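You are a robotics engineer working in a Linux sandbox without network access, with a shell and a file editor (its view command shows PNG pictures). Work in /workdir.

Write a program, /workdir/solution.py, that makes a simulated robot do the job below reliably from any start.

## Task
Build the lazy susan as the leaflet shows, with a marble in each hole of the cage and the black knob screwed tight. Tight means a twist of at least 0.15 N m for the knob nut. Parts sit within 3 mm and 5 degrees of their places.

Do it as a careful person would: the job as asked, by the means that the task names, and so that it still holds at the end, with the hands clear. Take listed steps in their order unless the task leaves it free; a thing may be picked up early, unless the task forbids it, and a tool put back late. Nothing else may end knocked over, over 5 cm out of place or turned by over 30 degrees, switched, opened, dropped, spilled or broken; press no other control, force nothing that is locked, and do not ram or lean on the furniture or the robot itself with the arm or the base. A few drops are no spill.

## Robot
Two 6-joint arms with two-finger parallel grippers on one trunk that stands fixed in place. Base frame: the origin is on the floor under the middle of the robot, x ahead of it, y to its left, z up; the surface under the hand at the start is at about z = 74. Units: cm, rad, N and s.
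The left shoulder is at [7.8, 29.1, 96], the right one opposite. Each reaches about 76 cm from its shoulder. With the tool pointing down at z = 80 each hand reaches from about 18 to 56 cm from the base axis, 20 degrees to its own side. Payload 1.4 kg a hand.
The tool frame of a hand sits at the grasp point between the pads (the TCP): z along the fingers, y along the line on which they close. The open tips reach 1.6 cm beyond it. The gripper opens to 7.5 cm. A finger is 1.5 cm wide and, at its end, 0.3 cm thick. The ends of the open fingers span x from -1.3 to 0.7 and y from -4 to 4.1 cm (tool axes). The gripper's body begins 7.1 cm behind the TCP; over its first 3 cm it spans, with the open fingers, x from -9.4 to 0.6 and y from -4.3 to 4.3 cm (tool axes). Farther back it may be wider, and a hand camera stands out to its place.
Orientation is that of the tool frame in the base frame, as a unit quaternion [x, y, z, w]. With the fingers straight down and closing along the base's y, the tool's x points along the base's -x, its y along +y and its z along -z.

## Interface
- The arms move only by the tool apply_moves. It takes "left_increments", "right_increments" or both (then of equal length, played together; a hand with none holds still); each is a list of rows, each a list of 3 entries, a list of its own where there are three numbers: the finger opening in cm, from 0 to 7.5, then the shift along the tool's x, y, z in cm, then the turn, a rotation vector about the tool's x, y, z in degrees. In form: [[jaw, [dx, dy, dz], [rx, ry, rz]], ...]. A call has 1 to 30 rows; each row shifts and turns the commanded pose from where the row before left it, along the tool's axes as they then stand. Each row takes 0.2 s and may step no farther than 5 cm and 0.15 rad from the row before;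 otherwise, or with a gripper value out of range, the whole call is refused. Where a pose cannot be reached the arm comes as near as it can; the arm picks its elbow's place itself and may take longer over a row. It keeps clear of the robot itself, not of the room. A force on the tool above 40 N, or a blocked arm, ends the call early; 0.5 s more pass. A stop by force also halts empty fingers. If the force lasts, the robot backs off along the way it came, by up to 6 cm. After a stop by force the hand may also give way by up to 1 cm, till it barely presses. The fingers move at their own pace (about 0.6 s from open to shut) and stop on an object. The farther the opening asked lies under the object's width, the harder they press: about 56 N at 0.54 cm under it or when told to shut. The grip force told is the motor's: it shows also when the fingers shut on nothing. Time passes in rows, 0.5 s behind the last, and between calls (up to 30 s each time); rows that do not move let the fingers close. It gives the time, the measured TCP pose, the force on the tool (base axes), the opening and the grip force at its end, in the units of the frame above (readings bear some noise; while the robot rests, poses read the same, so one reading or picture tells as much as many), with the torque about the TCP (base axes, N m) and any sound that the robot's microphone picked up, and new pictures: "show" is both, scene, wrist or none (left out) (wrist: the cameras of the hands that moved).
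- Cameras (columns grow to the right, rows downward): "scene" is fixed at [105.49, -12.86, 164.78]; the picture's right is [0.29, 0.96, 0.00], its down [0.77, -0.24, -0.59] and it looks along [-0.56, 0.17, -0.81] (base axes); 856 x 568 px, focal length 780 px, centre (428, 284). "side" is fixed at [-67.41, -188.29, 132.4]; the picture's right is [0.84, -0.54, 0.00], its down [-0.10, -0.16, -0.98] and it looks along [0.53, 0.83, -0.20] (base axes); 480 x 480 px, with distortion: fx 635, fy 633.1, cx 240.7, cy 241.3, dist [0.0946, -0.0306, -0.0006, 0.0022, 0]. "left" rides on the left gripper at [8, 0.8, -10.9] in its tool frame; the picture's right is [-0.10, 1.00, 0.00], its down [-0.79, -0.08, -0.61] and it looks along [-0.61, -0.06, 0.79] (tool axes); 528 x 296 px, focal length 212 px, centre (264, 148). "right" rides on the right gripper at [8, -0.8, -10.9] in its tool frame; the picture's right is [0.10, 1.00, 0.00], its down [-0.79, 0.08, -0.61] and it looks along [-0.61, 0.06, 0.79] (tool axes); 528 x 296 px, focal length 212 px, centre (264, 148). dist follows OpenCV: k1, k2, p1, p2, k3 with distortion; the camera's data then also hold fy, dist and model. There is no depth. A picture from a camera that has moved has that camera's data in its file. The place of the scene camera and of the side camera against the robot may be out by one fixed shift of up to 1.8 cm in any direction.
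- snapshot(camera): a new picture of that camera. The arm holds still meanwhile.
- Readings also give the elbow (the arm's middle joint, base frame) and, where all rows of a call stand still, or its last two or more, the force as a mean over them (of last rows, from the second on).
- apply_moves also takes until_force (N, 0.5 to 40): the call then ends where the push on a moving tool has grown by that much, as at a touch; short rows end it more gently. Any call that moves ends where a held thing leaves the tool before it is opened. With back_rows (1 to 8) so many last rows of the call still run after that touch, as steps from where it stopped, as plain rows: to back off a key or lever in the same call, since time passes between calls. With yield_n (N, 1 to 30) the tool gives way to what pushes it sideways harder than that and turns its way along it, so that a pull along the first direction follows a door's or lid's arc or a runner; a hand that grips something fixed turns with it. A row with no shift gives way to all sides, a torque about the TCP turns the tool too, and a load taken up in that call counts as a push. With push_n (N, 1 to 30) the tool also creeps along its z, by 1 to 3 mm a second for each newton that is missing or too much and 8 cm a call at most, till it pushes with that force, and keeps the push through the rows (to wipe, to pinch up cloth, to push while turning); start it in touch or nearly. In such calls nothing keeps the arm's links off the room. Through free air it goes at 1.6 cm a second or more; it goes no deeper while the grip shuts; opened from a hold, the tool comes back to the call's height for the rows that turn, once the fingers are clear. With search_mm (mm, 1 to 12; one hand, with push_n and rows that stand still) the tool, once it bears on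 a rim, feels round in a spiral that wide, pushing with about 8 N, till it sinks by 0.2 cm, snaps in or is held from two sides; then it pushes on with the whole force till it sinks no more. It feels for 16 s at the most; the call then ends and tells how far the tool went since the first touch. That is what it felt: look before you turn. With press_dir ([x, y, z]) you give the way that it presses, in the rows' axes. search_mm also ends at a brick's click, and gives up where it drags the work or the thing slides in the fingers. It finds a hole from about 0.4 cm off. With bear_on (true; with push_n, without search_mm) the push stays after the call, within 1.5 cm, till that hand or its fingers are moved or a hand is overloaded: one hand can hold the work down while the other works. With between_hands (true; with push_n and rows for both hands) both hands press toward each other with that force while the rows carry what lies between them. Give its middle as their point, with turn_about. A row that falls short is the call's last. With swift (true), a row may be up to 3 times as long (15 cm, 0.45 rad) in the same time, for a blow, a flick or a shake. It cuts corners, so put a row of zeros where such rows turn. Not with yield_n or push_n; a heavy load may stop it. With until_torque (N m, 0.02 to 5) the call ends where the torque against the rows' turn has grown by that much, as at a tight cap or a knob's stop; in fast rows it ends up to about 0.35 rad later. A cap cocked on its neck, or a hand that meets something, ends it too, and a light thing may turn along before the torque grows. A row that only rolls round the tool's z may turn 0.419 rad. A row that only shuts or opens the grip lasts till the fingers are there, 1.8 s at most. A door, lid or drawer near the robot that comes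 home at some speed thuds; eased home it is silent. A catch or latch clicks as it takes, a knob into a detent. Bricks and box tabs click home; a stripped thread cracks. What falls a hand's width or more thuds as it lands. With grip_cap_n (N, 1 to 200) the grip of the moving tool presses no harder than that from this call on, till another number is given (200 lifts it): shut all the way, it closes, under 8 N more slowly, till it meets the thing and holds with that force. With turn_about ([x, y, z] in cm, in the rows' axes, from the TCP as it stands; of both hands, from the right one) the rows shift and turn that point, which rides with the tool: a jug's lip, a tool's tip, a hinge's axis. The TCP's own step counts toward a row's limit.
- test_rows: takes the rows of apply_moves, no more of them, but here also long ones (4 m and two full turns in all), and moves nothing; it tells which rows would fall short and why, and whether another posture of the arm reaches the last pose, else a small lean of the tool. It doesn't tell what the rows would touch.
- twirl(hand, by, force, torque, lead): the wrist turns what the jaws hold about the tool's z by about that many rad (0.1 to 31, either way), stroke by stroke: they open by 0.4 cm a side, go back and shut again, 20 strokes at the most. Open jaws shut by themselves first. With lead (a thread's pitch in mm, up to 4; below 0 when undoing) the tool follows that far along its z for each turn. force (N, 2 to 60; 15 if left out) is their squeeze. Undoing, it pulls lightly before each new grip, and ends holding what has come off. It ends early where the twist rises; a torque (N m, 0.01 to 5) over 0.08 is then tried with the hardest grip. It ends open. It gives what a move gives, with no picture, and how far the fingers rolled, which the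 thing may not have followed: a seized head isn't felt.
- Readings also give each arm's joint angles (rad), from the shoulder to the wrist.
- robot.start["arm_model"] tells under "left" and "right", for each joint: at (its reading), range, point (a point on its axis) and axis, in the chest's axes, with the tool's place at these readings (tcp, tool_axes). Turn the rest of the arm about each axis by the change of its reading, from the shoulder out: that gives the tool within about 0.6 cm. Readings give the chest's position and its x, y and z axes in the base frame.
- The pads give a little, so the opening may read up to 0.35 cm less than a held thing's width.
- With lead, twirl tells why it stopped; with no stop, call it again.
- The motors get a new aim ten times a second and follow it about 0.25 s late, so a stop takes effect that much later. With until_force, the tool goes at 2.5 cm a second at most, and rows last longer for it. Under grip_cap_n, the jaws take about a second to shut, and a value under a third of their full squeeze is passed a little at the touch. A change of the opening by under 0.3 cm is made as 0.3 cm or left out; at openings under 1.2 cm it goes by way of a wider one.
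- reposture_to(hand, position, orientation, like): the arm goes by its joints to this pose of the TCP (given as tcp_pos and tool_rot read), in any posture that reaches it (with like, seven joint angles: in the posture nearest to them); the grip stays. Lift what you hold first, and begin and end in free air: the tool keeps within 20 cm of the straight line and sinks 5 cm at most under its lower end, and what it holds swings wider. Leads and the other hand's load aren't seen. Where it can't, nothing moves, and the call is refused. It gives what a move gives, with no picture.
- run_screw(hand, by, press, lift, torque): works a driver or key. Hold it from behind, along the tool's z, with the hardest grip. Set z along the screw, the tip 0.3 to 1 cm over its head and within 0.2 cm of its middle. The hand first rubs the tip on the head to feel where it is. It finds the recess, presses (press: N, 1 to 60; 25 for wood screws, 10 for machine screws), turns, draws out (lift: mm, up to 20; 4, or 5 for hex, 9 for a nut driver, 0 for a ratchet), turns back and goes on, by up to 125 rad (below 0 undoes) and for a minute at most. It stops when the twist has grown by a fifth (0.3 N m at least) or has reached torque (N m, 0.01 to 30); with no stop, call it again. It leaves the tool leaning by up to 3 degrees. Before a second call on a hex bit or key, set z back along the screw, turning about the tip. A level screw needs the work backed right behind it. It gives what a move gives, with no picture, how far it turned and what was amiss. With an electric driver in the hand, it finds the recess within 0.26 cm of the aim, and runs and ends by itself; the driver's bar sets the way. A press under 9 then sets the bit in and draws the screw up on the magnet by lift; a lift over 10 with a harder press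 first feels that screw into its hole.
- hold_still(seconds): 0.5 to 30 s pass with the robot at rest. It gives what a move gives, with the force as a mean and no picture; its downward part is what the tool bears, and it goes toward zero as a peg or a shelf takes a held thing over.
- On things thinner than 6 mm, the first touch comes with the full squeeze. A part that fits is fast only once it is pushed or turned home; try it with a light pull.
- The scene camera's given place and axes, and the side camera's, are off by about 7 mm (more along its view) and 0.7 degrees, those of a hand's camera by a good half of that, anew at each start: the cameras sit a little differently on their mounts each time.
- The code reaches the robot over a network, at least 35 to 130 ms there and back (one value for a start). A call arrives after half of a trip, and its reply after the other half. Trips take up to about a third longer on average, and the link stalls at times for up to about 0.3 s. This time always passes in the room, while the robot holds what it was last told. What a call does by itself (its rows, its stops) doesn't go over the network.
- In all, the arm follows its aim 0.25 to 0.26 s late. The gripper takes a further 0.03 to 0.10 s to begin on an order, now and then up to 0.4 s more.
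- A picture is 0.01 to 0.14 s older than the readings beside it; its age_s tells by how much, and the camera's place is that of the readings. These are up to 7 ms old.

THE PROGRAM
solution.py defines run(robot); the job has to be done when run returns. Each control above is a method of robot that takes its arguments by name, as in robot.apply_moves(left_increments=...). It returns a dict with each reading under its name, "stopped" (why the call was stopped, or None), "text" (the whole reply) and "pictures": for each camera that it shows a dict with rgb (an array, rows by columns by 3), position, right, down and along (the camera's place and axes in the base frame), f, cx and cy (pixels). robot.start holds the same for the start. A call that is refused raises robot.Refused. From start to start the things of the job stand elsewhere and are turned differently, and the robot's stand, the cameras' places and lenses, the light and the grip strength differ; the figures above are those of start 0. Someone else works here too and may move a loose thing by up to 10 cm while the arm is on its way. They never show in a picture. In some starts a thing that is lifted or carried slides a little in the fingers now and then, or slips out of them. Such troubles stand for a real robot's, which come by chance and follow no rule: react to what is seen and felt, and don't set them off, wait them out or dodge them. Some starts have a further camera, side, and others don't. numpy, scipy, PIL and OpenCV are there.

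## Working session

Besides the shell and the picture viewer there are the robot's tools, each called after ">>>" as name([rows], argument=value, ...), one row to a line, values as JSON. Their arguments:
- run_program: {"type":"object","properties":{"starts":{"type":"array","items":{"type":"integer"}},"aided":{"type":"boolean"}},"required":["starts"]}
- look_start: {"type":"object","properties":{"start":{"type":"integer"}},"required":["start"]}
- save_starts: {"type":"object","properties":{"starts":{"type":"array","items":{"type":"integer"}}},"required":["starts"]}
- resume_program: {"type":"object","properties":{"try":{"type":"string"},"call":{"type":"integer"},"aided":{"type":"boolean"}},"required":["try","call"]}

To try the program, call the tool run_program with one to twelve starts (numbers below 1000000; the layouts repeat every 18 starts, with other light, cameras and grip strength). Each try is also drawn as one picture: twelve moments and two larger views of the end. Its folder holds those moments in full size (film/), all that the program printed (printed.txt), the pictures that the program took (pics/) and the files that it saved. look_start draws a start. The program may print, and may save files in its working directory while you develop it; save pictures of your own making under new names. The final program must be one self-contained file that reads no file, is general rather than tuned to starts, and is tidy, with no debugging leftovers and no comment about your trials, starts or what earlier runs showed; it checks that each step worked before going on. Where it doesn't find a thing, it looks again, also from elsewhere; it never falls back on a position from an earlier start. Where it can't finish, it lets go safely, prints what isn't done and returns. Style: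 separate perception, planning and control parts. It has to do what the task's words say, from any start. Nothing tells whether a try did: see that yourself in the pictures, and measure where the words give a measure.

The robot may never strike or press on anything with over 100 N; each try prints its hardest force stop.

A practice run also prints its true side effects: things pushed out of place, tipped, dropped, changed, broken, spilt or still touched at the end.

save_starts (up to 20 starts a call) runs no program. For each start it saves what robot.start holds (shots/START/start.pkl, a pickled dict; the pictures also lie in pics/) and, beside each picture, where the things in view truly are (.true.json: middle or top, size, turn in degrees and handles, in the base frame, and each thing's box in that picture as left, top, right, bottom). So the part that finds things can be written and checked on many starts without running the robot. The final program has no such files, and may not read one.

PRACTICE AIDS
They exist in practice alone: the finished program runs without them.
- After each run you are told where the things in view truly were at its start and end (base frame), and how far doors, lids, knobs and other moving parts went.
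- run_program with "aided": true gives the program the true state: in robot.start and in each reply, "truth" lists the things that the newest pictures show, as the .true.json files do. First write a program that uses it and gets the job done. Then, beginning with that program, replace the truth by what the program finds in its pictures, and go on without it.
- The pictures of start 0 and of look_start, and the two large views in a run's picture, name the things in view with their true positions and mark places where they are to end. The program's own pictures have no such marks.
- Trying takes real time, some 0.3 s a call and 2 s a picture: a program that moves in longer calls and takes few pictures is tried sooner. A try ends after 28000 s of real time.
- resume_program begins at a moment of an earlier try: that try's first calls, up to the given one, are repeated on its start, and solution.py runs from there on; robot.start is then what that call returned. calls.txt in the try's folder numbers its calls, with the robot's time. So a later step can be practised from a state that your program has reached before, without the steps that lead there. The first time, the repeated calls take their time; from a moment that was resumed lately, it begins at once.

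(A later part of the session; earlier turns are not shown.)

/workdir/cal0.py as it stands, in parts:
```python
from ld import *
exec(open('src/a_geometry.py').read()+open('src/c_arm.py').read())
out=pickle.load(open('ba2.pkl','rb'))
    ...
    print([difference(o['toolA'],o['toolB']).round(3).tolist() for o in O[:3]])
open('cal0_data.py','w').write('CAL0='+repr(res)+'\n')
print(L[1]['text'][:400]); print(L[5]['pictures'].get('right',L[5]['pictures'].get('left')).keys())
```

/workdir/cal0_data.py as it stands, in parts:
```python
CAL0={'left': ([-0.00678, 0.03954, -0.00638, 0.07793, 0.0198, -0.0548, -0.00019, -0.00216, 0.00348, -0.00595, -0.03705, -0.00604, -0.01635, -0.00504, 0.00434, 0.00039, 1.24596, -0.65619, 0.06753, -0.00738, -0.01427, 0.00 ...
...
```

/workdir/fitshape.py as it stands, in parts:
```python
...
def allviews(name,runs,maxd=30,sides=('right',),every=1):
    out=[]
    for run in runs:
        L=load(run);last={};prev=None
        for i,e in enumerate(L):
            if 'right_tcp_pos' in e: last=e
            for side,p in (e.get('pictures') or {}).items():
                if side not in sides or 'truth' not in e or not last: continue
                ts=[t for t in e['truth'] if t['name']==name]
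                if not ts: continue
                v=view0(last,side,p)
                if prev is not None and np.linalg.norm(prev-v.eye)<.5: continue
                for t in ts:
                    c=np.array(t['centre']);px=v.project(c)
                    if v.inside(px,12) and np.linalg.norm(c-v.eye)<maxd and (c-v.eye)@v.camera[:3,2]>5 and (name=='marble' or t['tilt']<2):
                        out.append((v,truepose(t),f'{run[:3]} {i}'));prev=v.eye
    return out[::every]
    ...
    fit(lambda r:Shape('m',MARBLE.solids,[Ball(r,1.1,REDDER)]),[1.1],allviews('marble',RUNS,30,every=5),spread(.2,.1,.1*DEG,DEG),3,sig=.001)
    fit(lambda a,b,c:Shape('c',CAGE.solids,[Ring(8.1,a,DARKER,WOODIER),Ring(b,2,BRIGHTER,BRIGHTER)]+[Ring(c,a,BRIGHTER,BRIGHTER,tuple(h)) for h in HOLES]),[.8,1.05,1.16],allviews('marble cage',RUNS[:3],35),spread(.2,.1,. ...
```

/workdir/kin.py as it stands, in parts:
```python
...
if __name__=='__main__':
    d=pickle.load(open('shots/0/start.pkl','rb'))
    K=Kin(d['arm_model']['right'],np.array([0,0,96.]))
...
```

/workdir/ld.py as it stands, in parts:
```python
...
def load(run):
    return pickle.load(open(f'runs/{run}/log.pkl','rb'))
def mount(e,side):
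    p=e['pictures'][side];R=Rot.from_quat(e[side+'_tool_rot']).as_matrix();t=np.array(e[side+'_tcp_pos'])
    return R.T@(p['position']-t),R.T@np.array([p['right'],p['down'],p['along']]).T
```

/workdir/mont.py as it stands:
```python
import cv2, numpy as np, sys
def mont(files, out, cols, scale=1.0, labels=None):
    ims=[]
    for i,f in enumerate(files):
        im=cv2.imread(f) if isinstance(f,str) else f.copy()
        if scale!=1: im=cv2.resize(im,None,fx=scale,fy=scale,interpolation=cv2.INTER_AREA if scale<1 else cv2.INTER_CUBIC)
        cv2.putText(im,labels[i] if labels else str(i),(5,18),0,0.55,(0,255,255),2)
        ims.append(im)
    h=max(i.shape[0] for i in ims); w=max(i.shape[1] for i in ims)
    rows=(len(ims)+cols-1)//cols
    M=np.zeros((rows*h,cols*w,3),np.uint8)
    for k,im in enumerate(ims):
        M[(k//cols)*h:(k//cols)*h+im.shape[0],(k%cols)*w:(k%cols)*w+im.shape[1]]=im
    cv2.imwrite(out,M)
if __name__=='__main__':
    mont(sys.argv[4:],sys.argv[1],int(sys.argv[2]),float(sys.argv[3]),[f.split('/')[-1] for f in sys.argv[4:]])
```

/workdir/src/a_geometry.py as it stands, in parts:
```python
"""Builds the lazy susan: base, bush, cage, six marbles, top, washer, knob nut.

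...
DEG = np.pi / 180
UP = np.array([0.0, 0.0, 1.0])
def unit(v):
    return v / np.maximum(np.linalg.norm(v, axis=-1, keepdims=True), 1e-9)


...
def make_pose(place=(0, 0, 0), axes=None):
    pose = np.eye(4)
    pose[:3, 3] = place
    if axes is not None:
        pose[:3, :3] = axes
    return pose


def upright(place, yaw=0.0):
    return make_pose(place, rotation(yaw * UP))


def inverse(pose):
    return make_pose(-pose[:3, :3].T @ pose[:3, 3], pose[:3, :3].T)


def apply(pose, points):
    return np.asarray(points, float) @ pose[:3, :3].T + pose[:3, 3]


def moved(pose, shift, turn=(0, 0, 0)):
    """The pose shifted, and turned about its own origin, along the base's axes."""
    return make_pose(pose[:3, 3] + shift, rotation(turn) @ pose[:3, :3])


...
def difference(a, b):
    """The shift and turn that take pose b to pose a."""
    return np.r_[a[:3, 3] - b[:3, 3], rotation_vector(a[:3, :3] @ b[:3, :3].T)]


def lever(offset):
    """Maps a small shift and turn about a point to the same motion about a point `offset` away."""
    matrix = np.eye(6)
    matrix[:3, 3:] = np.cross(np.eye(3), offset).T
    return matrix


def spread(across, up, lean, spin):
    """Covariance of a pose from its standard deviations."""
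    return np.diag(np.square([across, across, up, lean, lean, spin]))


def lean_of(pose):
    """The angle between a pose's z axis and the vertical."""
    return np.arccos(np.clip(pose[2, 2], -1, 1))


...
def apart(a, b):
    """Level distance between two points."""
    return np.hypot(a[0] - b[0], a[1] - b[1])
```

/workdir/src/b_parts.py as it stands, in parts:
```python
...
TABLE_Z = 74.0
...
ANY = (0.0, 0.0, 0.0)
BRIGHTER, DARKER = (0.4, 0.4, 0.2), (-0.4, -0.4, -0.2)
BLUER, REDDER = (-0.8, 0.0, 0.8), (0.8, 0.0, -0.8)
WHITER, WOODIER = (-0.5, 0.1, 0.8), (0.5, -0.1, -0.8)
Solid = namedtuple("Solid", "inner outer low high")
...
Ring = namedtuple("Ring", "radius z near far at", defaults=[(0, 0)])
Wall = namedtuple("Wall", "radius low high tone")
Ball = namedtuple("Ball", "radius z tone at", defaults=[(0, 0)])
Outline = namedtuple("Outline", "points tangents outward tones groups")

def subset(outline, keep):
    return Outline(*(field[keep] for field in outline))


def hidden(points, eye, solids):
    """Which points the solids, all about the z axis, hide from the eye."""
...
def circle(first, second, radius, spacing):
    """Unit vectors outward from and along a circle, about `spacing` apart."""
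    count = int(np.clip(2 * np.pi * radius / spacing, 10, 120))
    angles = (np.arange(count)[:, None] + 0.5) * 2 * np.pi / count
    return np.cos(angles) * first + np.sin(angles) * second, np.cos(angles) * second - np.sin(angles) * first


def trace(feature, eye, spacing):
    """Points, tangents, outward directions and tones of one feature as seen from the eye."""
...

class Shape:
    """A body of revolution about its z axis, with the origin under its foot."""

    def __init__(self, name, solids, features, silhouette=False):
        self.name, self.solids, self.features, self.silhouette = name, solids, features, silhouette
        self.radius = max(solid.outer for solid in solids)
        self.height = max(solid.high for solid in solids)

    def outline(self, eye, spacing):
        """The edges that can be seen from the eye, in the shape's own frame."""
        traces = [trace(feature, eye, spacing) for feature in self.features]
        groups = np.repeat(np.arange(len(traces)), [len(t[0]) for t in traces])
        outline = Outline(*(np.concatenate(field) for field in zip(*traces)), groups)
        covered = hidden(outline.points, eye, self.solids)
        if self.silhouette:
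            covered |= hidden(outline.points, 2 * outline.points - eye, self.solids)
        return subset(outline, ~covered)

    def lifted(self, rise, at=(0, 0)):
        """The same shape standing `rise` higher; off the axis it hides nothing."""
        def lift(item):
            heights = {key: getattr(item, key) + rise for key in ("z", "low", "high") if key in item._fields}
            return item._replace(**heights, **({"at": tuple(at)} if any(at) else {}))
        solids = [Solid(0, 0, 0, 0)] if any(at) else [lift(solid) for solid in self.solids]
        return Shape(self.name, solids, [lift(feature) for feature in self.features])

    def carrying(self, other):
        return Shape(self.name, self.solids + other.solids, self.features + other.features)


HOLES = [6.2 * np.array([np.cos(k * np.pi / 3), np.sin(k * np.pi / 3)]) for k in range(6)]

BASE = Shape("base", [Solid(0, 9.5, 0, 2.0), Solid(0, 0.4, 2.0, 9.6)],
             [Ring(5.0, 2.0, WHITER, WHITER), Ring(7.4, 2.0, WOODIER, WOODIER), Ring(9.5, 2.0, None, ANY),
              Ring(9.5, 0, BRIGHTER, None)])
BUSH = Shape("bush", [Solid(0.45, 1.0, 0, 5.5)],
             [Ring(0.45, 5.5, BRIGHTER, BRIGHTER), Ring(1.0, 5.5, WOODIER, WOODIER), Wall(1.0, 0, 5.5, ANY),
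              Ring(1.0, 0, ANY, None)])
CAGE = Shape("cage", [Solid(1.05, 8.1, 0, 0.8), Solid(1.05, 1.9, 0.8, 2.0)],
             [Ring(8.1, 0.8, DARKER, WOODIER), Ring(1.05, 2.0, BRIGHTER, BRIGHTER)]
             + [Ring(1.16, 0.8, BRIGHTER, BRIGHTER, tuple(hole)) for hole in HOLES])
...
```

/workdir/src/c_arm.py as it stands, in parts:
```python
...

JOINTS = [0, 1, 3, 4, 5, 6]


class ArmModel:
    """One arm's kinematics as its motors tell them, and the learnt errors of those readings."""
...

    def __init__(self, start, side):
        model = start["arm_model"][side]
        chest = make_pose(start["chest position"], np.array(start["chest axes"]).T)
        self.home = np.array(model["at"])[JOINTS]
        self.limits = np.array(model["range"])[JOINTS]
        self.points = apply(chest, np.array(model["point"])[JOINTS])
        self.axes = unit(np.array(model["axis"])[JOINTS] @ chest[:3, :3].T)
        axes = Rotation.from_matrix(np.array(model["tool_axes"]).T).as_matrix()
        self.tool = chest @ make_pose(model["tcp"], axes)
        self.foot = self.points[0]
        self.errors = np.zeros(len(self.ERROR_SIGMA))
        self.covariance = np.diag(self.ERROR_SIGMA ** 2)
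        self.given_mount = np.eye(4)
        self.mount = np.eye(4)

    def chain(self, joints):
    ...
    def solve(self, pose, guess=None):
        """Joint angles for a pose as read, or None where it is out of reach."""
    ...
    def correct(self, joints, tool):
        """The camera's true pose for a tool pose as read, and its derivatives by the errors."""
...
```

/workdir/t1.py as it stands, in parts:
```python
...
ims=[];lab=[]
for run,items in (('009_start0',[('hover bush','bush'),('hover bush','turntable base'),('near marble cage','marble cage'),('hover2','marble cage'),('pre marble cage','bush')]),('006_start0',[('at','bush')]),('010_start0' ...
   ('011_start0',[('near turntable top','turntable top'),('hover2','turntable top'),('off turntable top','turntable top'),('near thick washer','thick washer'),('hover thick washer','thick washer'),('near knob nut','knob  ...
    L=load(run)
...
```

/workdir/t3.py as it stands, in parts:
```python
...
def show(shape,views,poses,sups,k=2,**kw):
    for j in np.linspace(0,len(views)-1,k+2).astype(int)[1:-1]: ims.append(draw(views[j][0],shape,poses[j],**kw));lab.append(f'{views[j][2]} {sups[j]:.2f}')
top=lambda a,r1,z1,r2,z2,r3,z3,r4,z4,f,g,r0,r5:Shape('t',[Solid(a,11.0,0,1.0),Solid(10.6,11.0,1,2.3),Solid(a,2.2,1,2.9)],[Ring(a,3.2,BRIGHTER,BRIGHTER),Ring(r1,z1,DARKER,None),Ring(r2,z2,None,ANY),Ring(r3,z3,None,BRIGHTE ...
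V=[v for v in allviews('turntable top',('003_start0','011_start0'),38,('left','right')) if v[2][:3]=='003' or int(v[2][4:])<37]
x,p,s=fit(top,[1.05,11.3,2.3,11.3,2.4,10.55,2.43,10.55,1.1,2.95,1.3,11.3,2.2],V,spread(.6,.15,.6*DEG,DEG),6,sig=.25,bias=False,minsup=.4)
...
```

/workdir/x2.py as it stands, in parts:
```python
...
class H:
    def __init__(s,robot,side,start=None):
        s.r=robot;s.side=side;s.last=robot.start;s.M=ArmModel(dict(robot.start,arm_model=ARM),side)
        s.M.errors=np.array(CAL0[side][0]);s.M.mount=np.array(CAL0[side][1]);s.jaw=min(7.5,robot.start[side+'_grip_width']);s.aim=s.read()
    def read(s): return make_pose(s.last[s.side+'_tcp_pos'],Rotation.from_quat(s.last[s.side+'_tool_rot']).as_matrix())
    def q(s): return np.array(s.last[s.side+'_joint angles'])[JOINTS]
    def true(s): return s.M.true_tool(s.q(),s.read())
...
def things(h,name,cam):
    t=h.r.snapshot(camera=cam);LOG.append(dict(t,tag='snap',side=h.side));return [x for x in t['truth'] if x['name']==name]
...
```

```bash
cd /workdir && python - <<'EOF'
s=open('src/b_parts.py').read()
i=s.index('class Shape:')
s=s[:i]+'''class Shape:
    """A body of revolution about its z axis, with the origin under its foot."""

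    def __init__(self, name, solids, features, paint=None, silhouette=False):
        self.name, self.solids, self.features = name, solids, features
        self.paint, self.silhouette = paint, silhouette
        self.radius = max(solid.outer for solid in solids)
        self.height = max(solid.high for solid in solids)

    def outline(self, eye, spacing):
        """The edges that can be seen from the eye, in the shape's own frame."""
        traces = [trace(feature, eye, spacing) for feature in self.features]
        groups = np.repeat(np.arange(len(traces)), [len(t[0]) for t in traces])
        outline = Outline(*(np.concatenate(field) for field in zip(*traces)), groups)
        covered = hidden(outline.points, eye, self.solids)
        if self.silhouette:
            covered |= hidden(outline.points, 2 * outline.points - eye, self.solids)
        return subset(outline, ~covered)

    def centred(self):
        """The shape with only those features that don't depend on its turn about the axis."""
        features = [feature for feature in self.features if not any(getattr(feature, "at", ()))]
        return Shape(self.name, self.solids, features, self.paint, self.silhouette)


def lifted(items, rise):
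    """Solids or features, set higher by `rise`."""
    return [item._replace(**{key: getattr(item, key) + rise for key in ("z", "low", "high") if key in item._fields})
            for item in items]


HOLES = [(6.2 * np.cos(k * np.pi / 3), 6.2 * np.sin(k * np.pi / 3)) for k in range(6)]
BOLT_TIP = 9.6

BASE = Shape("base", [Solid(0, 9.5, 0, 2.0), Solid(0, 0.4, 2.0, BOLT_TIP)],
             [Ring(5.0, 2.0, WHITER, WHITER), Ring(7.4, 2.0, WOODIER, WOODIER), Ring(9.5, 2.0, None, ANY),
              Ring(9.5, 0, BRIGHTER, None)], Paint(6.2, 2.0, (-9, 9), (-9, 9)))
BUSH = Shape("bush", [Solid(0.45, 1.0, 0, 5.5)],
             [Ring(0.45, 5.5, BRIGHTER, BRIGHTER), Ring(1.0, 5.5, WOODIER, WOODIER), Wall(1.0, 0, 5.5, ANY),
              Ring(1.0, 0, ANY, None)], Paint(0.72, 5.5, (-9, 9), (-9, 9)))
CAGE = Shape("cage", [Solid(1.04, 8.1, 0, 0.71), Solid(1.04, 1.9, 0.71, 2.0)],
             [Ring(8.11, 0.71, DARKER, WOODIER), Ring(1.04, 2.0, BRIGHTER, BRIGHTER)]
             + [Ring(1.17, 0.71, BRIGHTER, BRIGHTER, hole) for hole in HOLES], Paint(4.2, 0.71, (-9, 9), (-9, 9)))
MARBLE = Shape("marble", [Solid(0, 0.7, 0.4, 1.8), Solid(0, 1.0, 0.8, 1.4)], [Ball(1.1, 1.1, REDDER)],
               Paint(0.55, 1.1, (-9, 9), (-9, 9)))
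TOP = Shape("top", [Solid(1.05, 11.1, 0, 1.2), Solid(10.7, 11.1, 1.2, 2.3), Solid(1.05, 2.19, 1.2, 2.97)],
            [Ring(11.15, 2.1, DARKER, None), Ring(11.36, 2.07, None, ANY), Ring(10.74, 2.3, None, BRIGHTER),
             Ring(10.43, 1.22, None, DARKER), Ring(2.2, 2.97, DARKER, None), Ring(2.2, 1.3, BRIGHTER, None),
             Ring(1.05, 3.2, BRIGHTER, BRIGHTER)], Paint(6.2, 1.2, (-9, 9), (-9, 9)))
WASHER = Shape("washer", [Solid(0.45, 1.6, 0, 0.9)],
               [Ring(1.6, 0.9, None, ANY), Ring(1.6, 0, BLUER, None), Ring(0.45, 0.9, BRIGHTER, BRIGHTER)],
               Paint(1.05, 0.9, (-9, 9), (-9, 9)))
KNOB = Shape("knob", [Solid(0, 1.15, 0, 2.0), Solid(0, 1.75, 2.0, 3.69), Solid(0, 1.41, 3.69, 4.1)],
             [Ring(1.41, 4.1, None, BRIGHTER), Ring(1.75, 3.69, None, BRIGHTER), Wall(1.75, 2.0, 3.69, BRIGHTER),
              Ring(1.75, 2.0, BRIGHTER, None), Wall(1.15, 0, 2.0, BRIGHTER), Ring(1.15, 0, BRIGHTER, None)],
             Paint(1.0, 3.0, (-9, 9), (-9, 9)), silhouette=True)

# How high each part's foot lies over the table when it sits in its place.
SEATS = {BUSH: 2.0, CAGE: 2.08, MARBLE: 2.0, TOP: 4.2, WASHER: 7.45, KNOB: 8.35}


def assembly(parts, filled=()):
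    """The base with these parts on it and marbles in these holes, with the edges that then show."""
    solids = BASE.solids + [solid for part in parts for solid in lifted(part.solids, SEATS[part])]
    if TOP in parts:
        features = lifted(TOP.features[:-1], SEATS[TOP])
        features += lifted(WASHER.features[:2], SEATS[WASHER]) if WASHER in parts else []
    elif CAGE in parts:
        empty = [feature for feature in CAGE.features[2:] if feature.at not in filled]
        marbles = [MARBLE.features[0]._replace(at=hole) for hole in filled]
        features = BASE.features[2:] + lifted(CAGE.features[:1] + empty, SEATS[CAGE]) + lifted(marbles, SEATS[MARBLE])
    else:
        features = BASE.features
    return Shape("assembly", solids, features)


# A finger's corners in the tool frame, with y counted outward from its pad.
FINGER = np.array([[-4.61, 0, -4.43], [-1.18, 0, 0.7], [-0.27, 0, 1.52], [0.46, 0, 1.58], [0.65, 0.24, 1.44],
                   [0.66, 0.5, -0.04], [0.69, 0.72, -1.35], [0.71, 1.83, -4.03], [0.7, 3.6, -6.0],
                   [-4.6, 3.6, -7.0], [-4.6, 0, -7.0], [0.7, 0, -7.0]])


class Fingers:
    """The outline of a hand's own two fingers in its camera, in the tool frame."""

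    # Two corners, the direction away from the finger, and how many points lie between.
    EDGES = [(0, 1, (-1, 0, 0.6), 14), (1, 2, (-1, 0, 0.8), 3), (3, 4, (0, 0, 1), 3), (4, 5, (0, 1, 0), 8),
             (5, 6, (0, 1, 0), 8), (6, 7, (0, 1, 0), 10)]
    radius = height = 0

    def __init__(self, opening):
        self.corners = [(FINGER + [0, opening / 2, 0]) * [1, side, 1] for side in (-1, 1)]

    def outline(self, eye, spacing):
        rows = [(corners[a] + (k + 0.5) / count * (corners[b] - corners[a]), unit(corners[b] - corners[a]),
                 np.multiply(away, [1, side, 1]), BRIGHTER, 0)
                for side, corners in zip((-1, 1), self.corners)
                for a, b, away, count in self.EDGES for k in range(count)]
        return Outline(*(np.array(field) for field in zip(*rows)))

    def hulls(self):
        """Sets of corners whose convex hulls cover the fingers, and one for the rack behind them."""
        fingers = [corners[piece] for corners in self.corners for piece in (np.r_[0:8], np.r_[0, 7:12])]
        return fingers, np.array([[x, y, -6.5] for x in (-9.4, 0.6) for y in (-4.8, 4.8)])


'''
s=s.replace('''Outline = namedtuple(''','''# The colour on a circle about the axis: the ranges of log(B / R) and of log brightness against the picture's.
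Paint = namedtuple("Paint", "radius z blueness brightness")
Outline = namedtuple(''')
open('src/b_parts.py','w').write(s)

s=open('src/c_arm.py').read()
s=s.replace('''JOINTS = [0, 1, 3, 4, 5, 6]
''','''JOINTS = [0, 1, 3, 4, 5, 6]
# A level thing on the table as a hand's camera saw it. Sightings with one `landmark` share its place.
Sighting = namedtuple("Sighting", "joints reading in_camera covariance landmark")
''')
s=s.replace('''        self.given_mount = np.eye(4)
        self.mount = np.eye(4)
''','''        self.mount = mount
        self.sightings = []
''').replace('def __init__(self, start, side):','def __init__(self, start, side, mount):')
s=s.rstrip('\n')+'''

    def learn(self, sighting):
        """Fits the errors so that all sightings so far show their landmarks level, on the table and in one place."""
        self.sightings.append(sighting)
        landmarks = sorted({s.landmark for s in self.sightings})
        count = len(self.errors)
        known = np.diag(np.r_[self.ERROR_SIGMA ** -2, np.full(2 * len(landmarks), 1e-8)])
        for _ in range(3):
            equations = [self.equations(s, np.equal(landmarks, s.landmark)) for s in self.sightings]
            slopes, misses = (np.array(field) for field in zip(*equations))
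            pull, trust = -known[:, :count] @ self.errors, np.ones(len(misses))
            for _ in range(4):
                normal = known + np.einsum("k,kia,kib->ab", trust, slopes, slopes)
                step = np.linalg.solve(normal, pull + np.einsum("k,kia,ki->a", trust, slopes, misses))
                trust = 1 / (1 + ((misses - slopes @ step) ** 2).sum(1) / 15)
            self.errors = self.errors + step[:count]
        self.covariance = np.linalg.inv(normal)[:count, :count]

    def equations(self, sighting, landmark):
        """A sighting's five whitened equations in the errors and the landmarks' places."""
        camera, slope = self.correct(sighting.joints, sighting.reading)
        seen = camera @ sighting.in_camera
        outward = lever(seen[:3, 3] - camera[:3, 3])
        noise = (sighting.covariance + outward @ spread(0.08, 0.08, 0.15 * DEG, 0.15 * DEG) @ outward.T)[:5, :5]
        whiten = np.linalg.inv(np.linalg.cholesky(noise))
        miss = np.r_[TABLE_Z * UP - seen[:3, 3], np.cross(seen[:3, 2], UP)[:2]]
        return whiten @ np.c_[(outward @ slope)[:5], -np.kron(landmark, np.eye(5, 2))], whiten @ miss


'''
open('src/c_arm.py','w').write(s)
EOF
cat > src/d_perception.py <<'EOF'
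# ---------------------------------------------------------------- perception

GAMMA = 2.2
ALONG_X, ALONG_Y = np.eye(3)[:2]
# A fitted pose; `support` is the share of the edges in view that the picture bears out.
Fit = namedtuple("Fit", "pose covariance support count")
# Where something is believed to be.
Thing = namedtuple("Thing", "shape pose covariance")


class View:
    """A hand camera's picture, its pose with the covariance `doubt`, and the fingers that hide part of it."""

    def __init__(self, picture, camera, doubt, tool=None, opening=0.0):
        self.light = cv2.GaussianBlur((picture["rgb"].astype("f4") / 255) ** GAMMA, (0, 0), 0.6)
        self.camera, self.eye, self.doubt, self.tool, self.opening = camera, camera[:3, 3], doubt, tool, opening
        self.focal, self.centre = picture["f"], np.array([picture["cx"], picture["cy"]]) - 0.5
        self.size = np.array(self.light.shape[1::-1])
        self.gradients = {}
        self.fingers, self.rack = np.zeros((2, *self.light.shape[:2]), np.uint8)
        if tool is not None:
            fingers, rack = Fingers(opening).hulls()
            for mask, corners in [(self.fingers, piece) for piece in fingers] + [(self.rack, rack)]:
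                hull = cv2.convexHull(np.int32(np.round(self.project(apply(tool, corners)))))
                cv2.fillPoly(mask, [hull], 1)
                cv2.polylines(mask, [hull], True, 1, 7)
        self.brightness = np.median(self.light.mean(2)[(self.fingers | self.rack) == 0])

    def project(self, points):
        local = (points - self.eye) @ self.camera[:3, :3]
        return self.focal * local[..., :2] / np.maximum(local[..., 2:], 0.5) + self.centre

    def pixel_size(self, point):
        return max((point - self.eye) @ self.camera[:3, 2], 5.0) / self.focal

    def doubt_at(self, point):
        """The covariance that the camera's own uncertain pose lends to a thing at this point."""
        outward = lever(point - self.eye)
        return outward @ self.doubt @ outward.T

    def cells(self, pixels):
        column, row = np.moveaxis(np.clip(np.round(pixels), 0, self.size - 1).astype(int), -1, 0)
        return row, column

    def shows(self, points, dark=False):
        """Which points lie in the picture and clear of the hand; a dark thing is lost against the fingers."""
        pixels = self.project(points)
        cells = self.cells(pixels)
        free = self.fingers[cells] == 0
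        if self.tool is not None and not dark:
            free |= abs((points - self.tool[:3, 3]) @ self.tool[:3, 1]) < self.opening / 2 - 0.25
        return free & (self.rack[cells] == 0) & ((pixels >= 3) & (pixels < self.size - 3)).all(-1)

    def hides(self, points, things, margin):
        """Which points lie behind any of these things."""
        covered = np.zeros(len(points), bool)
        for thing in things:
            back = inverse(thing.pose)
            grown = [Solid(0, s.outer + margin, s.low - margin / 2, s.high + margin / 2) for s in thing.shape.solids]
            covered |= hidden(apply(back, points), apply(back, self.eye), grown)
        return covered

    def edges(self, shape, pose, spacing, blockers):
        """A shape's outline in the base frame, with its pixels and their normals."""
        size = self.pixel_size(pose[:3, 3])
        local = shape.outline(apply(inverse(pose), self.eye), spacing * size)
        turn = pose[:3, :3].T
        outline = Outline(apply(pose, local.points), local.tangents @ turn, local.outward @ turn, *local[3:])
        outline = subset(outline, ~self.hides(outline.points, blockers, 2 * size))
        pixels = self.project(outline.points)
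        normals = unit(self.project(outline.points + 0.01 * outline.tangents) - pixels)[:, ::-1] * [1, -1]
        away = self.project(outline.points + 0.01 * outline.outward) - pixels
        return outline, pixels, normals * np.where((away * normals).sum(1) < 0, -1, 1)[:, None]

    def gradient(self, blur):
        """Steps of log colour along the columns and the rows."""
        if blur not in self.gradients:
            smooth = cv2.GaussianBlur(np.log(self.light + 0.01), (0, 0), blur) * (blur + 0.7)
            self.gradients[blur] = np.stack([cv2.Sobel(smooth, -1, 1, 0), cv2.Sobel(smooth, -1, 0, 1)], 2) / 4
        return self.gradients[blur]

    def find_edges(self, pixels, normals, tones, reach):
        """For each pixel, the offset along its normal of the likeliest edge, and that edge's contrast."""
        offsets = np.arange(-reach - 1, reach + 1.01, 0.5)
        line = pixels[:, None] + offsets[:, None] * normals[:, None]
        beside = normals[:, None, ::-1] * [1, -1]
        profile = sum(cv2.remap(self.light, (line + k * beside).astype("f4"), None, cv2.INTER_CUBIC,
                                borderMode=cv2.BORDER_REPLICATE) for k in (-1, 0, 1)) / 3
        steps = (profile[:, 2:] - profile[:, :-2]) / (abs(profile.mean(1, keepdims=True)) + 0.01)
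        response = np.where(tones.any(1)[:, None], (steps * tones[:, None]).sum(-1),
                            0.55 * np.linalg.norm(steps, axis=-1))
        before, middle, after = response[:, :-2], response[:, 1:-1], response[:, 2:]
        offsets = offsets[2:-2]
        liking = np.sqrt(np.maximum(middle, 0)) * np.exp(-0.5 * (offsets / reach) ** 2)
        liking *= (middle >= before) & (middle > after)
        best = np.arange(len(pixels)), liking.argmax(1)
        bend = np.minimum(before[best] - 2 * middle[best] + after[best], -1e-6)
        between = np.clip(0.25 * (before[best] - after[best]) / bend, -0.5, 0.5)
        return offsets[best[1]] + between, np.where(liking[best] > 0, middle[best], 0)

    def colours(self, points):
        """Blueness, and brightness against the whole picture's, at these points."""
        light = self.light[self.cells(self.project(points))] + 0.004
        return np.log(light[..., 2] / light[..., 0]), np.log(light.mean(-1) / self.brightness)

    def clutter(self, points):
        """How strong an edge shows at each point (0 to 1); unseen points count as doubtful."""
        steps = self.gradient(1.0)[self.cells(self.project(points))]
        strength = np.sqrt((steps ** 2).sum((-1, -2)) / 3)
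        return np.where(self.shows(points, dark=True), np.clip((strength - 0.12) / 0.2, 0, 1), 0.1)


def painted(view, shape, pose, shifts=np.zeros((1, 3))):
    """Whether the picture has the shape's colour at each of these shifts of a pose."""
    paint = shape.paint
    points = apply(pose, paint.radius * circle(ALONG_X, ALONG_Y, 1, 0.5)[0] + paint.z * UP) + shifts[:, None]
    shown = view.shows(points)
    right = np.all([(low < value) & (value < high)
                    for value, (low, high) in zip(view.colours(points), paint[2:])], 0)
    return (right & shown).sum(1) > 0.6 * shown.sum(1)


def match(view, shape, pose, shifts, blur, blockers=()):
    """How well the picture shows the shape at each of these small shifts of a pose (-1 to 1)."""
    outline, _, normals = view.edges(shape, pose, 2 * blur + 1, blockers)
    if len(normals) < 6:
        return np.zeros(len(shifts))
    signed, members = outline.tones.any(1), np.bincount(outline.groups)
    tones = np.where(signed[:, None], outline.tones, BRIGHTER)
    scores = []
    for chunk in np.array_split(shifts, len(shifts) // 2000 + 1):
        points = outline.points + chunk[:, None]
        steps = np.einsum("knac,nc->kna", view.gradient(blur)[view.cells(view.project(points))], tones)
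        across, along = (steps * normals).sum(-1), (steps * normals[:, ::-1] * [1, -1]).sum(-1)
        strength = np.where(signed, across, abs(across)) - abs(along)
        weights = view.shows(points, shape.silhouette) / np.sqrt(members[outline.groups])
        whole = np.maximum(weights.sum(1), 0.55 * np.sqrt(members).sum())
        scores.append((weights * strength / (abs(strength) + 0.12)).sum(1) / whole)
    return np.concatenate(scores)


def grid(*spans):
    """All sums of steps along the given (direction, reach, step) spans."""
    shifts = np.zeros((1, 3))
    for direction, reach, step in spans:
        count = np.round(reach / step)
        line = np.arange(-count, count + 1)[:, None] * step * np.asarray(direction)
        shifts = (shifts[:, None] + line).reshape(-1, 3)
    return shifts


def refine(view, shape, pose, prior, covariance, blockers=(), reaches=(3, 2, 1.5, 1.5)):
    """Pulls a pose onto the picture's edges, weighed against a prior pose with this covariance."""
    known = np.linalg.inv(covariance)
    for reach in reaches:
        outline, pixels, normals = view.edges(shape, pose, 2.5, blockers)
        shown = view.shows(outline.points, shape.silhouette)
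        outline, pixels, normals = subset(outline, shown), pixels[shown], normals[shown]
        if len(pixels) < 8:
            return Fit(prior, covariance, 0.0, len(pixels))
        misses, contrasts = view.find_edges(pixels, normals, outline.tones, reach)
        local = (outline.points - view.eye) @ view.camera[:3, :3]
        by_point = np.c_[normals, -(normals * local[:, :2]).sum(1) / local[:, 2]] @ view.camera[:3, :3].T
        by_point *= view.focal / local[:, 2:]
        # Each feature's edge may also lie a little inward or outward as a whole.
        members = np.eye(outline.groups.max() + 1)[outline.groups]
        slope = np.c_[by_point, np.cross(outline.points - pose[:3, 3], by_point), members]
        held = np.eye(slope.shape[1]) / 0.2 ** 2
        held[:6, :6] = known
        pull = np.r_[known @ difference(prior, pose), np.zeros(members.shape[1])]
        trust, left = contrasts ** 2 / (contrasts ** 2 + 0.08 ** 2) / 0.4 ** 2, misses
        for width in (reach, 0.5 * reach, 0.3 * reach):
            weighted = slope.T * trust / (1 + (left / width) ** 2)
            normal = weighted @ slope + held
            step = np.linalg.solve(normal, weighted @ misses + pull)
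            left = misses - slope @ step
        pose = moved(pose, step[:3], step[3:6])
    shares = 1 / np.sqrt(members.sum(0))[outline.groups]
    support = np.average((abs(left) < 0.8) * np.minimum(contrasts / 0.08, 1), weights=shares)
    return Fit(pose, np.linalg.inv(normal)[:6, :6], support, len(pixels))


def locate(view, shape, prior, covariance, blockers=()):
    """Looks for a shape wherever the prior's covariance lets it be, and fits it there."""
    middle = apply(prior, [0, 0, shape.height / 2])
    size, sight = view.pixel_size(middle), unit(middle - view.eye)
    variances, directions = np.linalg.eigh(covariance[:3, :3])
    spans, blur = [], 1.0 if shape.radius < 15 * size or variances[2] < (4 * size) ** 2 else 2.0
    for sigma, direction in zip(np.sqrt(variances), directions.T):
        in_picture = np.linalg.norm(np.cross(direction, sight)) + shape.radius / (size * view.focal)
        spans.append((direction, 3 * sigma, max(1.5 * blur * size / min(in_picture, 1.0), sigma / 6)))
    shifts = grid(*spans)
    distances = np.einsum("ka,ab,kb->k", shifts, np.linalg.inv(covariance[:3, :3]), shifts)
    shifts, distances = shifts[distances < 10], distances[distances < 10]
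    scores = match(view, shape, prior, shifts, blur, blockers) - 0.005 * distances
    start = moved(prior, shifts[scores.argmax()])
    return refine(view, shape, start, prior, covariance, blockers, (2 + 1.5 * blur, 3, 2, 1.5, 1.5))


def recognise(view, thing, blockers=()):
    """The thing where the picture shows it, near where it was believed to be; None if it isn't there."""
    shape, pose = thing.shape, thing.pose
    covariance = thing.covariance + view.doubt_at(pose[:3, 3])
    round_shape = shape.centred()
    if len(round_shape.features) < len(shape.features) and covariance[5, 5] > (3 * DEG) ** 2:
        rough = locate(view, round_shape, pose, covariance, blockers).pose
        spins = [upright(0, angle) for angle in np.arange(-30, 30, 2) * DEG]
        spin = max(spins, key=lambda s: match(view, shape, rough @ s, np.zeros((1, 3)), 1.0, blockers)[0])
        fit = refine(view, shape, rough @ spin, pose @ spin, covariance, blockers)
    else:
        fit = locate(view, shape, pose, covariance, blockers)
    if fit.support < 0.55 or shape.paint and not painted(view, shape, fit.pose)[0]:
        return None
    return Thing(shape, fit.pose, fit.covariance)


def scan(view, shape, place, reach, rise=0.5, blockers=()):
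    """Upright things of this shape within `reach` of a place and about `rise` of its height, likeliest first."""
    cell, round_shape, hits = 6.0, shape.centred(), []
    for centre in place + grid((ALONG_X, reach, cell), (ALONG_Y, reach, cell)):
        pixel, size = view.project(centre), view.pixel_size(centre)
        drop = view.eye[2] - centre[2]
        if (pixel < -20).any() or (pixel > view.size + 20).any() or apart(centre, view.eye) > 2.2 * drop:
            continue
        blur = 1.0 if shape.radius < 15 * size else 2.0
        step, depth = 1.5 * blur * size, rise + np.sqrt(view.doubt_at(centre)[2, 2])
        sight = (view.eye - centre) / drop
        shifts = grid((ALONG_X, cell / 2, step), (ALONG_Y, cell / 2, step), (sight, depth, step * drop / shape.radius))
        if shape.paint:
            shifts = shifts[painted(view, shape, upright(centre), shifts)]
        if len(shifts):
            scores = match(view, round_shape, upright(centre), shifts, blur, blockers)
            hits += [(scores[k], centre + shifts[k]) for k in np.flatnonzero(scores > 0.2)]
    tried, found = [], []
    for _, spot in sorted(hits, key=lambda hit: -hit[0]):
        if len(tried) < 12 and all(apart(spot, other) > 1.6 * shape.radius for other in tried):
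            tried.append(spot)
            guess = Thing(shape, upright(spot), spread(0.3, rise, 0.5 * DEG, 30 * DEG))
            found.append(recognise(view, guess, blockers))
    return [thing for thing in found if thing]
EOF
sed -i 's/    radius = height = 0/    radius, height, silhouette = 0, 0, False/' src/b_parts.py
cat > t_lib.py <<'EOF'
import pickle,glob,time,json
exec(''.join(open(f).read() for f in ['src/a_geometry.py','src/b_parts.py','src/c_arm.py','src/d_perception.py']))
exec(open('cal0_data.py').read())
from mont import mont
np.set_printoptions(precision=2,suppress=True,linewidth=200)
def load(run): return pickle.load(open(f'runs/{run}/log.pkl','rb'))
S0=pickle.load(open('shots/0/start.pkl','rb'))
MODELS={}
for side in CAL0:
    M=MODELS[side]=ArmModel(S0,side,np.array(CAL0[side][1]));M.errors=np.array(CAL0[side][0])
def readpose(e,side): return make_pose(e[side+'_tcp_pos'],Rotation.from_quat(e[side+'_tool_rot']).as_matrix())
def campose(p): return make_pose(p['position'],Rotation.from_matrix(np.array([p['right'],p['down'],p['along']]).T).as_matrix())
def viewof(M,e,side,pic=None,doubt=None):
    cam,sl=M.correct(np.array(e[side+'_joint angles'])[JOINTS],readpose(e,side))
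    if doubt is None: doubt=sl@M.covariance@sl.T+spread(.12,.12,.2*DEG,.2*DEG)
    pic=pic or e['pictures'][side];v=View(pic,cam,doubt,cam@inverse(M.mount),e[side+'_grip_width']);v.raw=pic['rgb'];return v
def view0(e,side,pic=None): return viewof(MODELS[side],e,side,pic,spread(.2,.15,.3*DEG,.3*DEG))
NAMES={'turntable base':BASE,'bush':BUSH,'marble cage':CAGE,'marble':MARBLE,'turntable top':TOP,'thick washer':WASHER,'knob nut':KNOB}
def truepose(t):
    return upright(np.array(t['centre'])-[0,0,t['size'][2]/2],t['yaw']*DEG)
def draw(v,shape,pose,half=None,blockers=(),w=400):
    o,px,n=v.edges(shape,pose,2.5,blockers);k=v.shows(o.points,shape.silhouette);o,px,n=subset(o,k),px[k],n[k]
    c=v.project(apply(pose,[0,0,shape.height/2]));half=half or max(22,1.35*max(shape.radius,shape.height/1.6)/v.pixel_size(pose[:3,3]));half=min(half,230);z=w/2/half
    A=np.array([[z,0,w/2-z*c[0]],[0,z,w*.4-z*c[1]]])
    im=cv2.warpAffine(v.raw[:,:,::-1],A,(w,int(w*.8)),flags=cv2.INTER_CUBIC)
    cov=cv2.warpAffine(v.fingers|v.rack,A,(w,int(w*.8)),flags=cv2.INTER_NEAREST);im[cv2.Canny(cov*100,10,20)>0]=(255,120,0)
    if len(px):
        off,con=v.find_edges(px,n,o.tones,1.5)
        for p,f,k in zip(px,off,con): cv2.circle(im,tuple(np.int32(np.round(A@np.r_[p,1]))),1,(0,255,0) if abs(f)<.8 and k>.05 else (0,0,255),-1)
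    return im
def crop(v,c,half,w=400,gain=1.0):
    z=w/2/half;A=np.array([[z,0,w/2-z*c[0]],[0,z,w/2-z*c[1]]])
    im=cv2.warpAffine(v.raw[:,:,::-1],A,(w,w),flags=cv2.INTER_CUBIC)
    return np.uint8(255*(im/255.)**gain),A
_L={}
def entry(run,i,side):
    if run not in _L: _L[run]=load(run)
    L=_L[run];e=L[i];last=[x for x in L[:i+1] if 'right_tcp_pos' in x][-1]
    return view0(last,side,e['pictures'][side]),e['truth']
EOF
cat > t4.py <<'EOF'
# colours of the true things in the start pictures of all layouts
from t_lib import *
import collections
D=collections.defaultdict(list);sup=collections.defaultdict(list)
for k in range(18):
    S=pickle.load(open(f'shots/{k}/start.pkl','rb'))
    for side in('left','right'):
        p=S['pictures'][side];M=ArmModel(S,side,inverse(readpose(S,side))@campose(p));v=viewof(M,S,side)
        T=json.load(open(f'shots/{k}/pics/000_{side}.true.json'))['things']
        for t in T:
            if t['name'] not in NAMES or 'box' not in t: continue
            sh=NAMES[t['name']];P=truepose(t);b=t['box'];c=np.array([(b[0]+b[2])/2,(b[1]+b[3])/2])
            if min(b[:2])<3 or b[2]>524 or b[3]>292: continue
            d=c-.5-v.project(np.array(t['centre']));P=moved(P,v.camera[:3,:2]@d*v.pixel_size(P[:3,3]))
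            if not v.shows(np.array([apply(P,[0,0,sh.height/2])]),True)[0]: continue
            f=locate(v,sh.centred(),P,spread(.4,.4,2*DEG,DEG));sup[sh.name].append(f.support)
            if f.support<.55: continue
            pts=apply(f.pose,sh.paint.radius*circle(ALONG_X,ALONG_Y,1,.5)[0]+sh.paint.z*UP);pts=pts[v.shows(pts)]
            if len(pts)>3: D[sh.name].append(np.percentile(v.colours(pts),[25,75],axis=1).T.ravel())
for n,d in D.items():
    d=np.array(d);print(n,len(d),'blue',d[:,0].min().round(2),np.median(d[:,:2]).round(2),d[:,1].max().round(2),'bright',d[:,2].min().round(2),np.median(d[:,2:]).round(2),d[:,3].max().round(2),'sup',np.percentile(sup[n],[0,10,50]))
EOF
python t4.py
```

```text
marble 157 blue 0.42 1.35 2.48 bright -1.86 -0.1 1.44 sup [0.   0.73 0.87]
washer 36 blue -3.08 -2.51 -1.37 bright -1.41 -0.52 0.47 sup [0.62 0.75 0.94]
knob 23 blue -0.71 -0.27 0.13 bright -2.91 -1.75 0.16 sup [0.55 0.84 0.95]
bush 11 blue -1.33 -0.74 -0.13 bright -1.15 -0.25 0.74 sup [0.57 0.62 0.79]
cage 4 blue -0.12 -0.01 0.06 bright 1.44 1.69 1.78 sup [0.2  0.27 0.33]
top 2 blue -1.67 -1.41 -1.13 bright -0.42 0.1 0.5 sup [0.24 0.25 0.32]
```

```bash
cd /workdir && python - <<'EOF'
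s=open('src/b_parts.py').read()
for a,b in (('Paint(6.2, 2.0, (-9, 9), (-9, 9))','Paint(6.2, 2.0, (-0.9, 0.6), (-1.5, 9))'),('Paint(0.72, 5.5, (-9, 9), (-9, 9))','Paint(0.72, 5.5, (-1.3, 0.6), (-1.5, 9))'),
 ('Paint(4.2, 0.71, (-9, 9), (-9, 9))','Paint(4.2, 0.71, (-0.7, 0.6), (-0.5, 9))'),('Paint(0.55, 1.1, (-9, 9), (-9, 9))','Paint(0.55, 1.1, (0.3, 9), (-9, 9))'),
 ('Paint(6.2, 1.2, (-9, 9), (-9, 9))','Paint(6.2, 1.2, (-2.8, -0.5), (-9, 9))'),('Paint(1.05, 0.9, (-9, 9), (-9, 9))','Paint(1.05, 0.9, (-9, -1.1), (-2, 9))'),('Paint(1.0, 3.0, (-9, 9), (-9, 9))','Paint(1.0, 3.0, (-1.0, 0.6), (-9, -0.2))')):
    assert a in s;s=s.replace(a,b)
open('src/b_parts.py','w').write(s)
EOF
cat > t5.py <<'EOF'
from t_lib import *
import collections,sys
def finger_mount(pic,opening,mount):
    v=View(pic,mount,None);arm=lever(-mount[:3,3]);cov=arm@spread(.3,.3,.3*DEG,.3*DEG)@arm.T
    f=locate(v,Fingers(opening),np.eye(4),cov);return f
for run in sys.argv[1:]:
    L=load(run);S=L[0]
    for side in('right','left'):
        given=inverse(readpose(S,side))@campose(S['pictures'][side]);M=ArmModel(S,side,given)
        E=[e for e in L[1:] if side in (e.get('pictures') or {}) and e['tag']=='pic']
        fs=[finger_mount(e['pictures'][side],e[side+'_grip_width'],given) for e in E[:6]]
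        d=np.array([difference(inverse(f.pose)@given,given) for f in fs]);print(run,side,len(E),'finger sup',[round(f.support,2) for f in fs],'shift',np.median(d,0)[:3],'sd',d.std(0)[:3])
        M.mount=moved(given,*np.split(np.median(d,0),2))
        base=None;n=0
        for i,e in enumerate(E):
            v=viewof(M,e,side);t0=time.time()
            b=recognise(v,base) if base else None
            if not b:
                c=scan(v,BASE,np.array([45,0,74.]),30);b=c[0] if c else None
            if b:
                base=Thing(BASE,upright(np.r_[b.pose[:2,3],74]),spread(2,.05,.1*DEG,DEG));n+=1
                M.learn(Sighting(np.array(e[side+'_joint angles'])[JOINTS],readpose(e,side),inverse(v.camera)@b.pose,b.covariance,0))
                print('  ',i,b.pose[:3,3],round(lean_of(b.pose)/DEG,2),np.sqrt(np.diag(b.covariance))[:3],round(time.time()-t0,2))
                if n>=8: break
        print('  err',M.errors[:10]/DEG,M.errors[10:13],M.errors[16:19])
        stats=collections.defaultdict(list);false=collections.defaultdict(list);t0=time.time();nv=0
        for e in E[::3]:
            v=viewof(M,e,side);nv+=1
            for name,sh in NAMES.items():
                T=[truepose(t) for t in e['truth'] if t['name']==name]
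                found=scan(v,sh,np.array([45,0,74.4]),66)
                for f in found:
                    k=min(T,key=lambda P:apart(P[:3,3],f.pose[:3,3])) if T else None
                    if k is None or apart(k[:3,3],f.pose[:3,3])>2.5: false[name].append(f.pose[:3,3].round(0).tolist())
                for P in T:
                    c=apply(P,[0,0,sh.height/2])
                    if v.shows(c[None],True)[0] and apart(c,v.eye)<1.5*(v.eye[2]-74):
                        k=[f for f in found if apart(P[:3,3],f.pose[:3,3])<2.5];stats[name].append(k[0].pose[:3,3]-P[:3,3] if k else np.full(3,np.nan))
        print('  s/view',round((time.time()-t0)/nv,1))
        for name,d in stats.items():
            d=np.array(d);ok=~np.isnan(d[:,0]);print('   ',name,ok.sum(),'/',len(d),d[ok].mean(0) if ok.any() else '',d[ok].std(0) if ok.any() else '')
        print('   false',dict(false))
EOF
python t5.py 003_start0 2>&1 | cut -c1-400
```

```text
003_start0 right 36 finger sup [np.float64(0.93), np.float64(0.9), np.float64(0.95), np.float64(0.94), np.float64(0.9), np.float64(0.92)] shift [-0.05 -0.04 -0.43] sd [0.01 0.02 0.02]
   0 [57.73  1.24 74.73] 1.46 [0.07 0.12 0.08] 1.92
   1 [58.66  0.83 73.63] 1.19 [0.12 0.02 0.14] 0.78
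   2 [59.5   0.39 73.93] 0.37 [0.08 0.04 0.09] 0.25
   4 [59.74  0.41 73.93] 0.07 [0.1  0.09 0.11] 0.21
   5 [59.79  1.06 73.76] 0.34 [0.05 0.15 0.1 ] 0.04
   6 [59.62  0.01 74.12] 0.05 [0.1 0.1 0.1] 0.14
   7 [59.33  1.14 74.01] 0.33 [0.05 0.08 0.06] 0.05
   8 [59.32  1.4  73.76] 0.14 [0.04 0.16 0.08] 0.04
  err [-0.    0.05  0.47 -1.11  1.77  1.8  -0.01  0.09 -0.08  0.79] [ 0.17  0.06 -0.07] [-0.   -0.   -0.14]
  s/view 4.1
    bush 4 / 4 [ 0.28 -0.95 -0.21] [0.13 0.14 0.09]
    marble 23 / 23 [ 0.22 -0.35 -0.44] [0.19 0.24 0.25]
    thick washer 4 / 6 [ 0.09 -0.84 -0.33] [0.13 0.08 0.06]
    marble cage 5 / 5 [ 0.08 -0.67 -0.02] [0.21 0.08 0.14]
    knob nut 4 / 4 [-0.05 -0.48 -0.38] [0.08 0.02 0.08]
    turntable base 8 / 8 [ 0.47 -0.43  0.07] [0.16 0.13 0.09]
    turntable top 1 / 1 [0.83 0.03 0.39] [0. 0. 0.]
   false {'thick washer': [[51.0, -55.0, 74.0], [52.0, -59.0, 74.0], [77.0, -54.0, 75.0], [43.0, -41.0, 74.0], [75.0, -48.0, 74.0], [56.0, 33.0, 75.0]], 'bush': [[64.0, -27.0, 74.0], [63.0, 7.0, 74.0]], 'knob nut': [[90.0, -27.0, 76.0], [16.0, 4.0, 74.0]]}
003_start0 left 30 finger sup [np.float64(0.95), np.float64(0.96), np.float64(0.92), np.float64(0.87), np.float64(0.97), np.float64(0.91)] shift [-0.35 -0.16  0.05] sd [0.01 0.01 0.01]
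   0 [59.63 -1.08 75.62] 5.13 [0.04 0.03 0.05] 0.45
   1 [57.85  1.9  74.08] 0.94 [0.03 0.02 0.04] 0.1
   2 [56.97  1.21 74.16] 0.11 [0.04 0.02 0.04] 0.08
   3 [57.17  1.21 74.  ] 0.59 [0.03 0.   0.03] 0.15
   4 [57.01  1.07 74.13] 0.14 [0.02 0.03 0.03] 0.12
   5 [57.05  1.3  73.94] 0.48 [0.04 0.01 0.05] 0.08
   6 [57.14  1.17 73.88] 0.09 [0.02 0.01 0.03] 0.12
   7 [57.3   1.3  74.15] 0.18 [0.05 0.03 0.05] 0.07
  err [ 0.    0.65  0.13  3.97  1.17 -3.14  0.06 -0.    0.25  0.13] [-0.02 -0.   -0.02] [-0.   -0.    0.07]
  s/view 4.0
    turntable base 6 / 6 [-1.5   0.21 -0.01] [0.05 0.12 0.08]
    marble 15 / 15 [-1.49 -0.2  -0.16] [0.16 0.33 0.21]
    turntable top 2 / 2 [-1.65  0.62  0.05] [0.03 0.01 0.04]
   false {'turntable top': [[84.0, 4.0, 74.0], [81.0, -9.0, 73.0]], 'thick washer': [[76.0, -1.0, 74.0], [76.0, -1.0, 74.0], [69.0, -15.0, 74.0], [68.0, 5.0, 75.0], [40.0, -29.0, 74.0], [48.0, -16.0, 74.0], [55.0, 34.0, 75.0], [70.0, 24.0, 74.0]], 'bush': [[73.0, 8.0, 74.0], [78.0, 8.0, 75.0], [44.0, -22.0, 74.0], [73.0, 19.0, 75.0]], 'marble': [[46.0, -31.0, 74.0]], 'knob nut': [[42.0, -34.0, 76.
```

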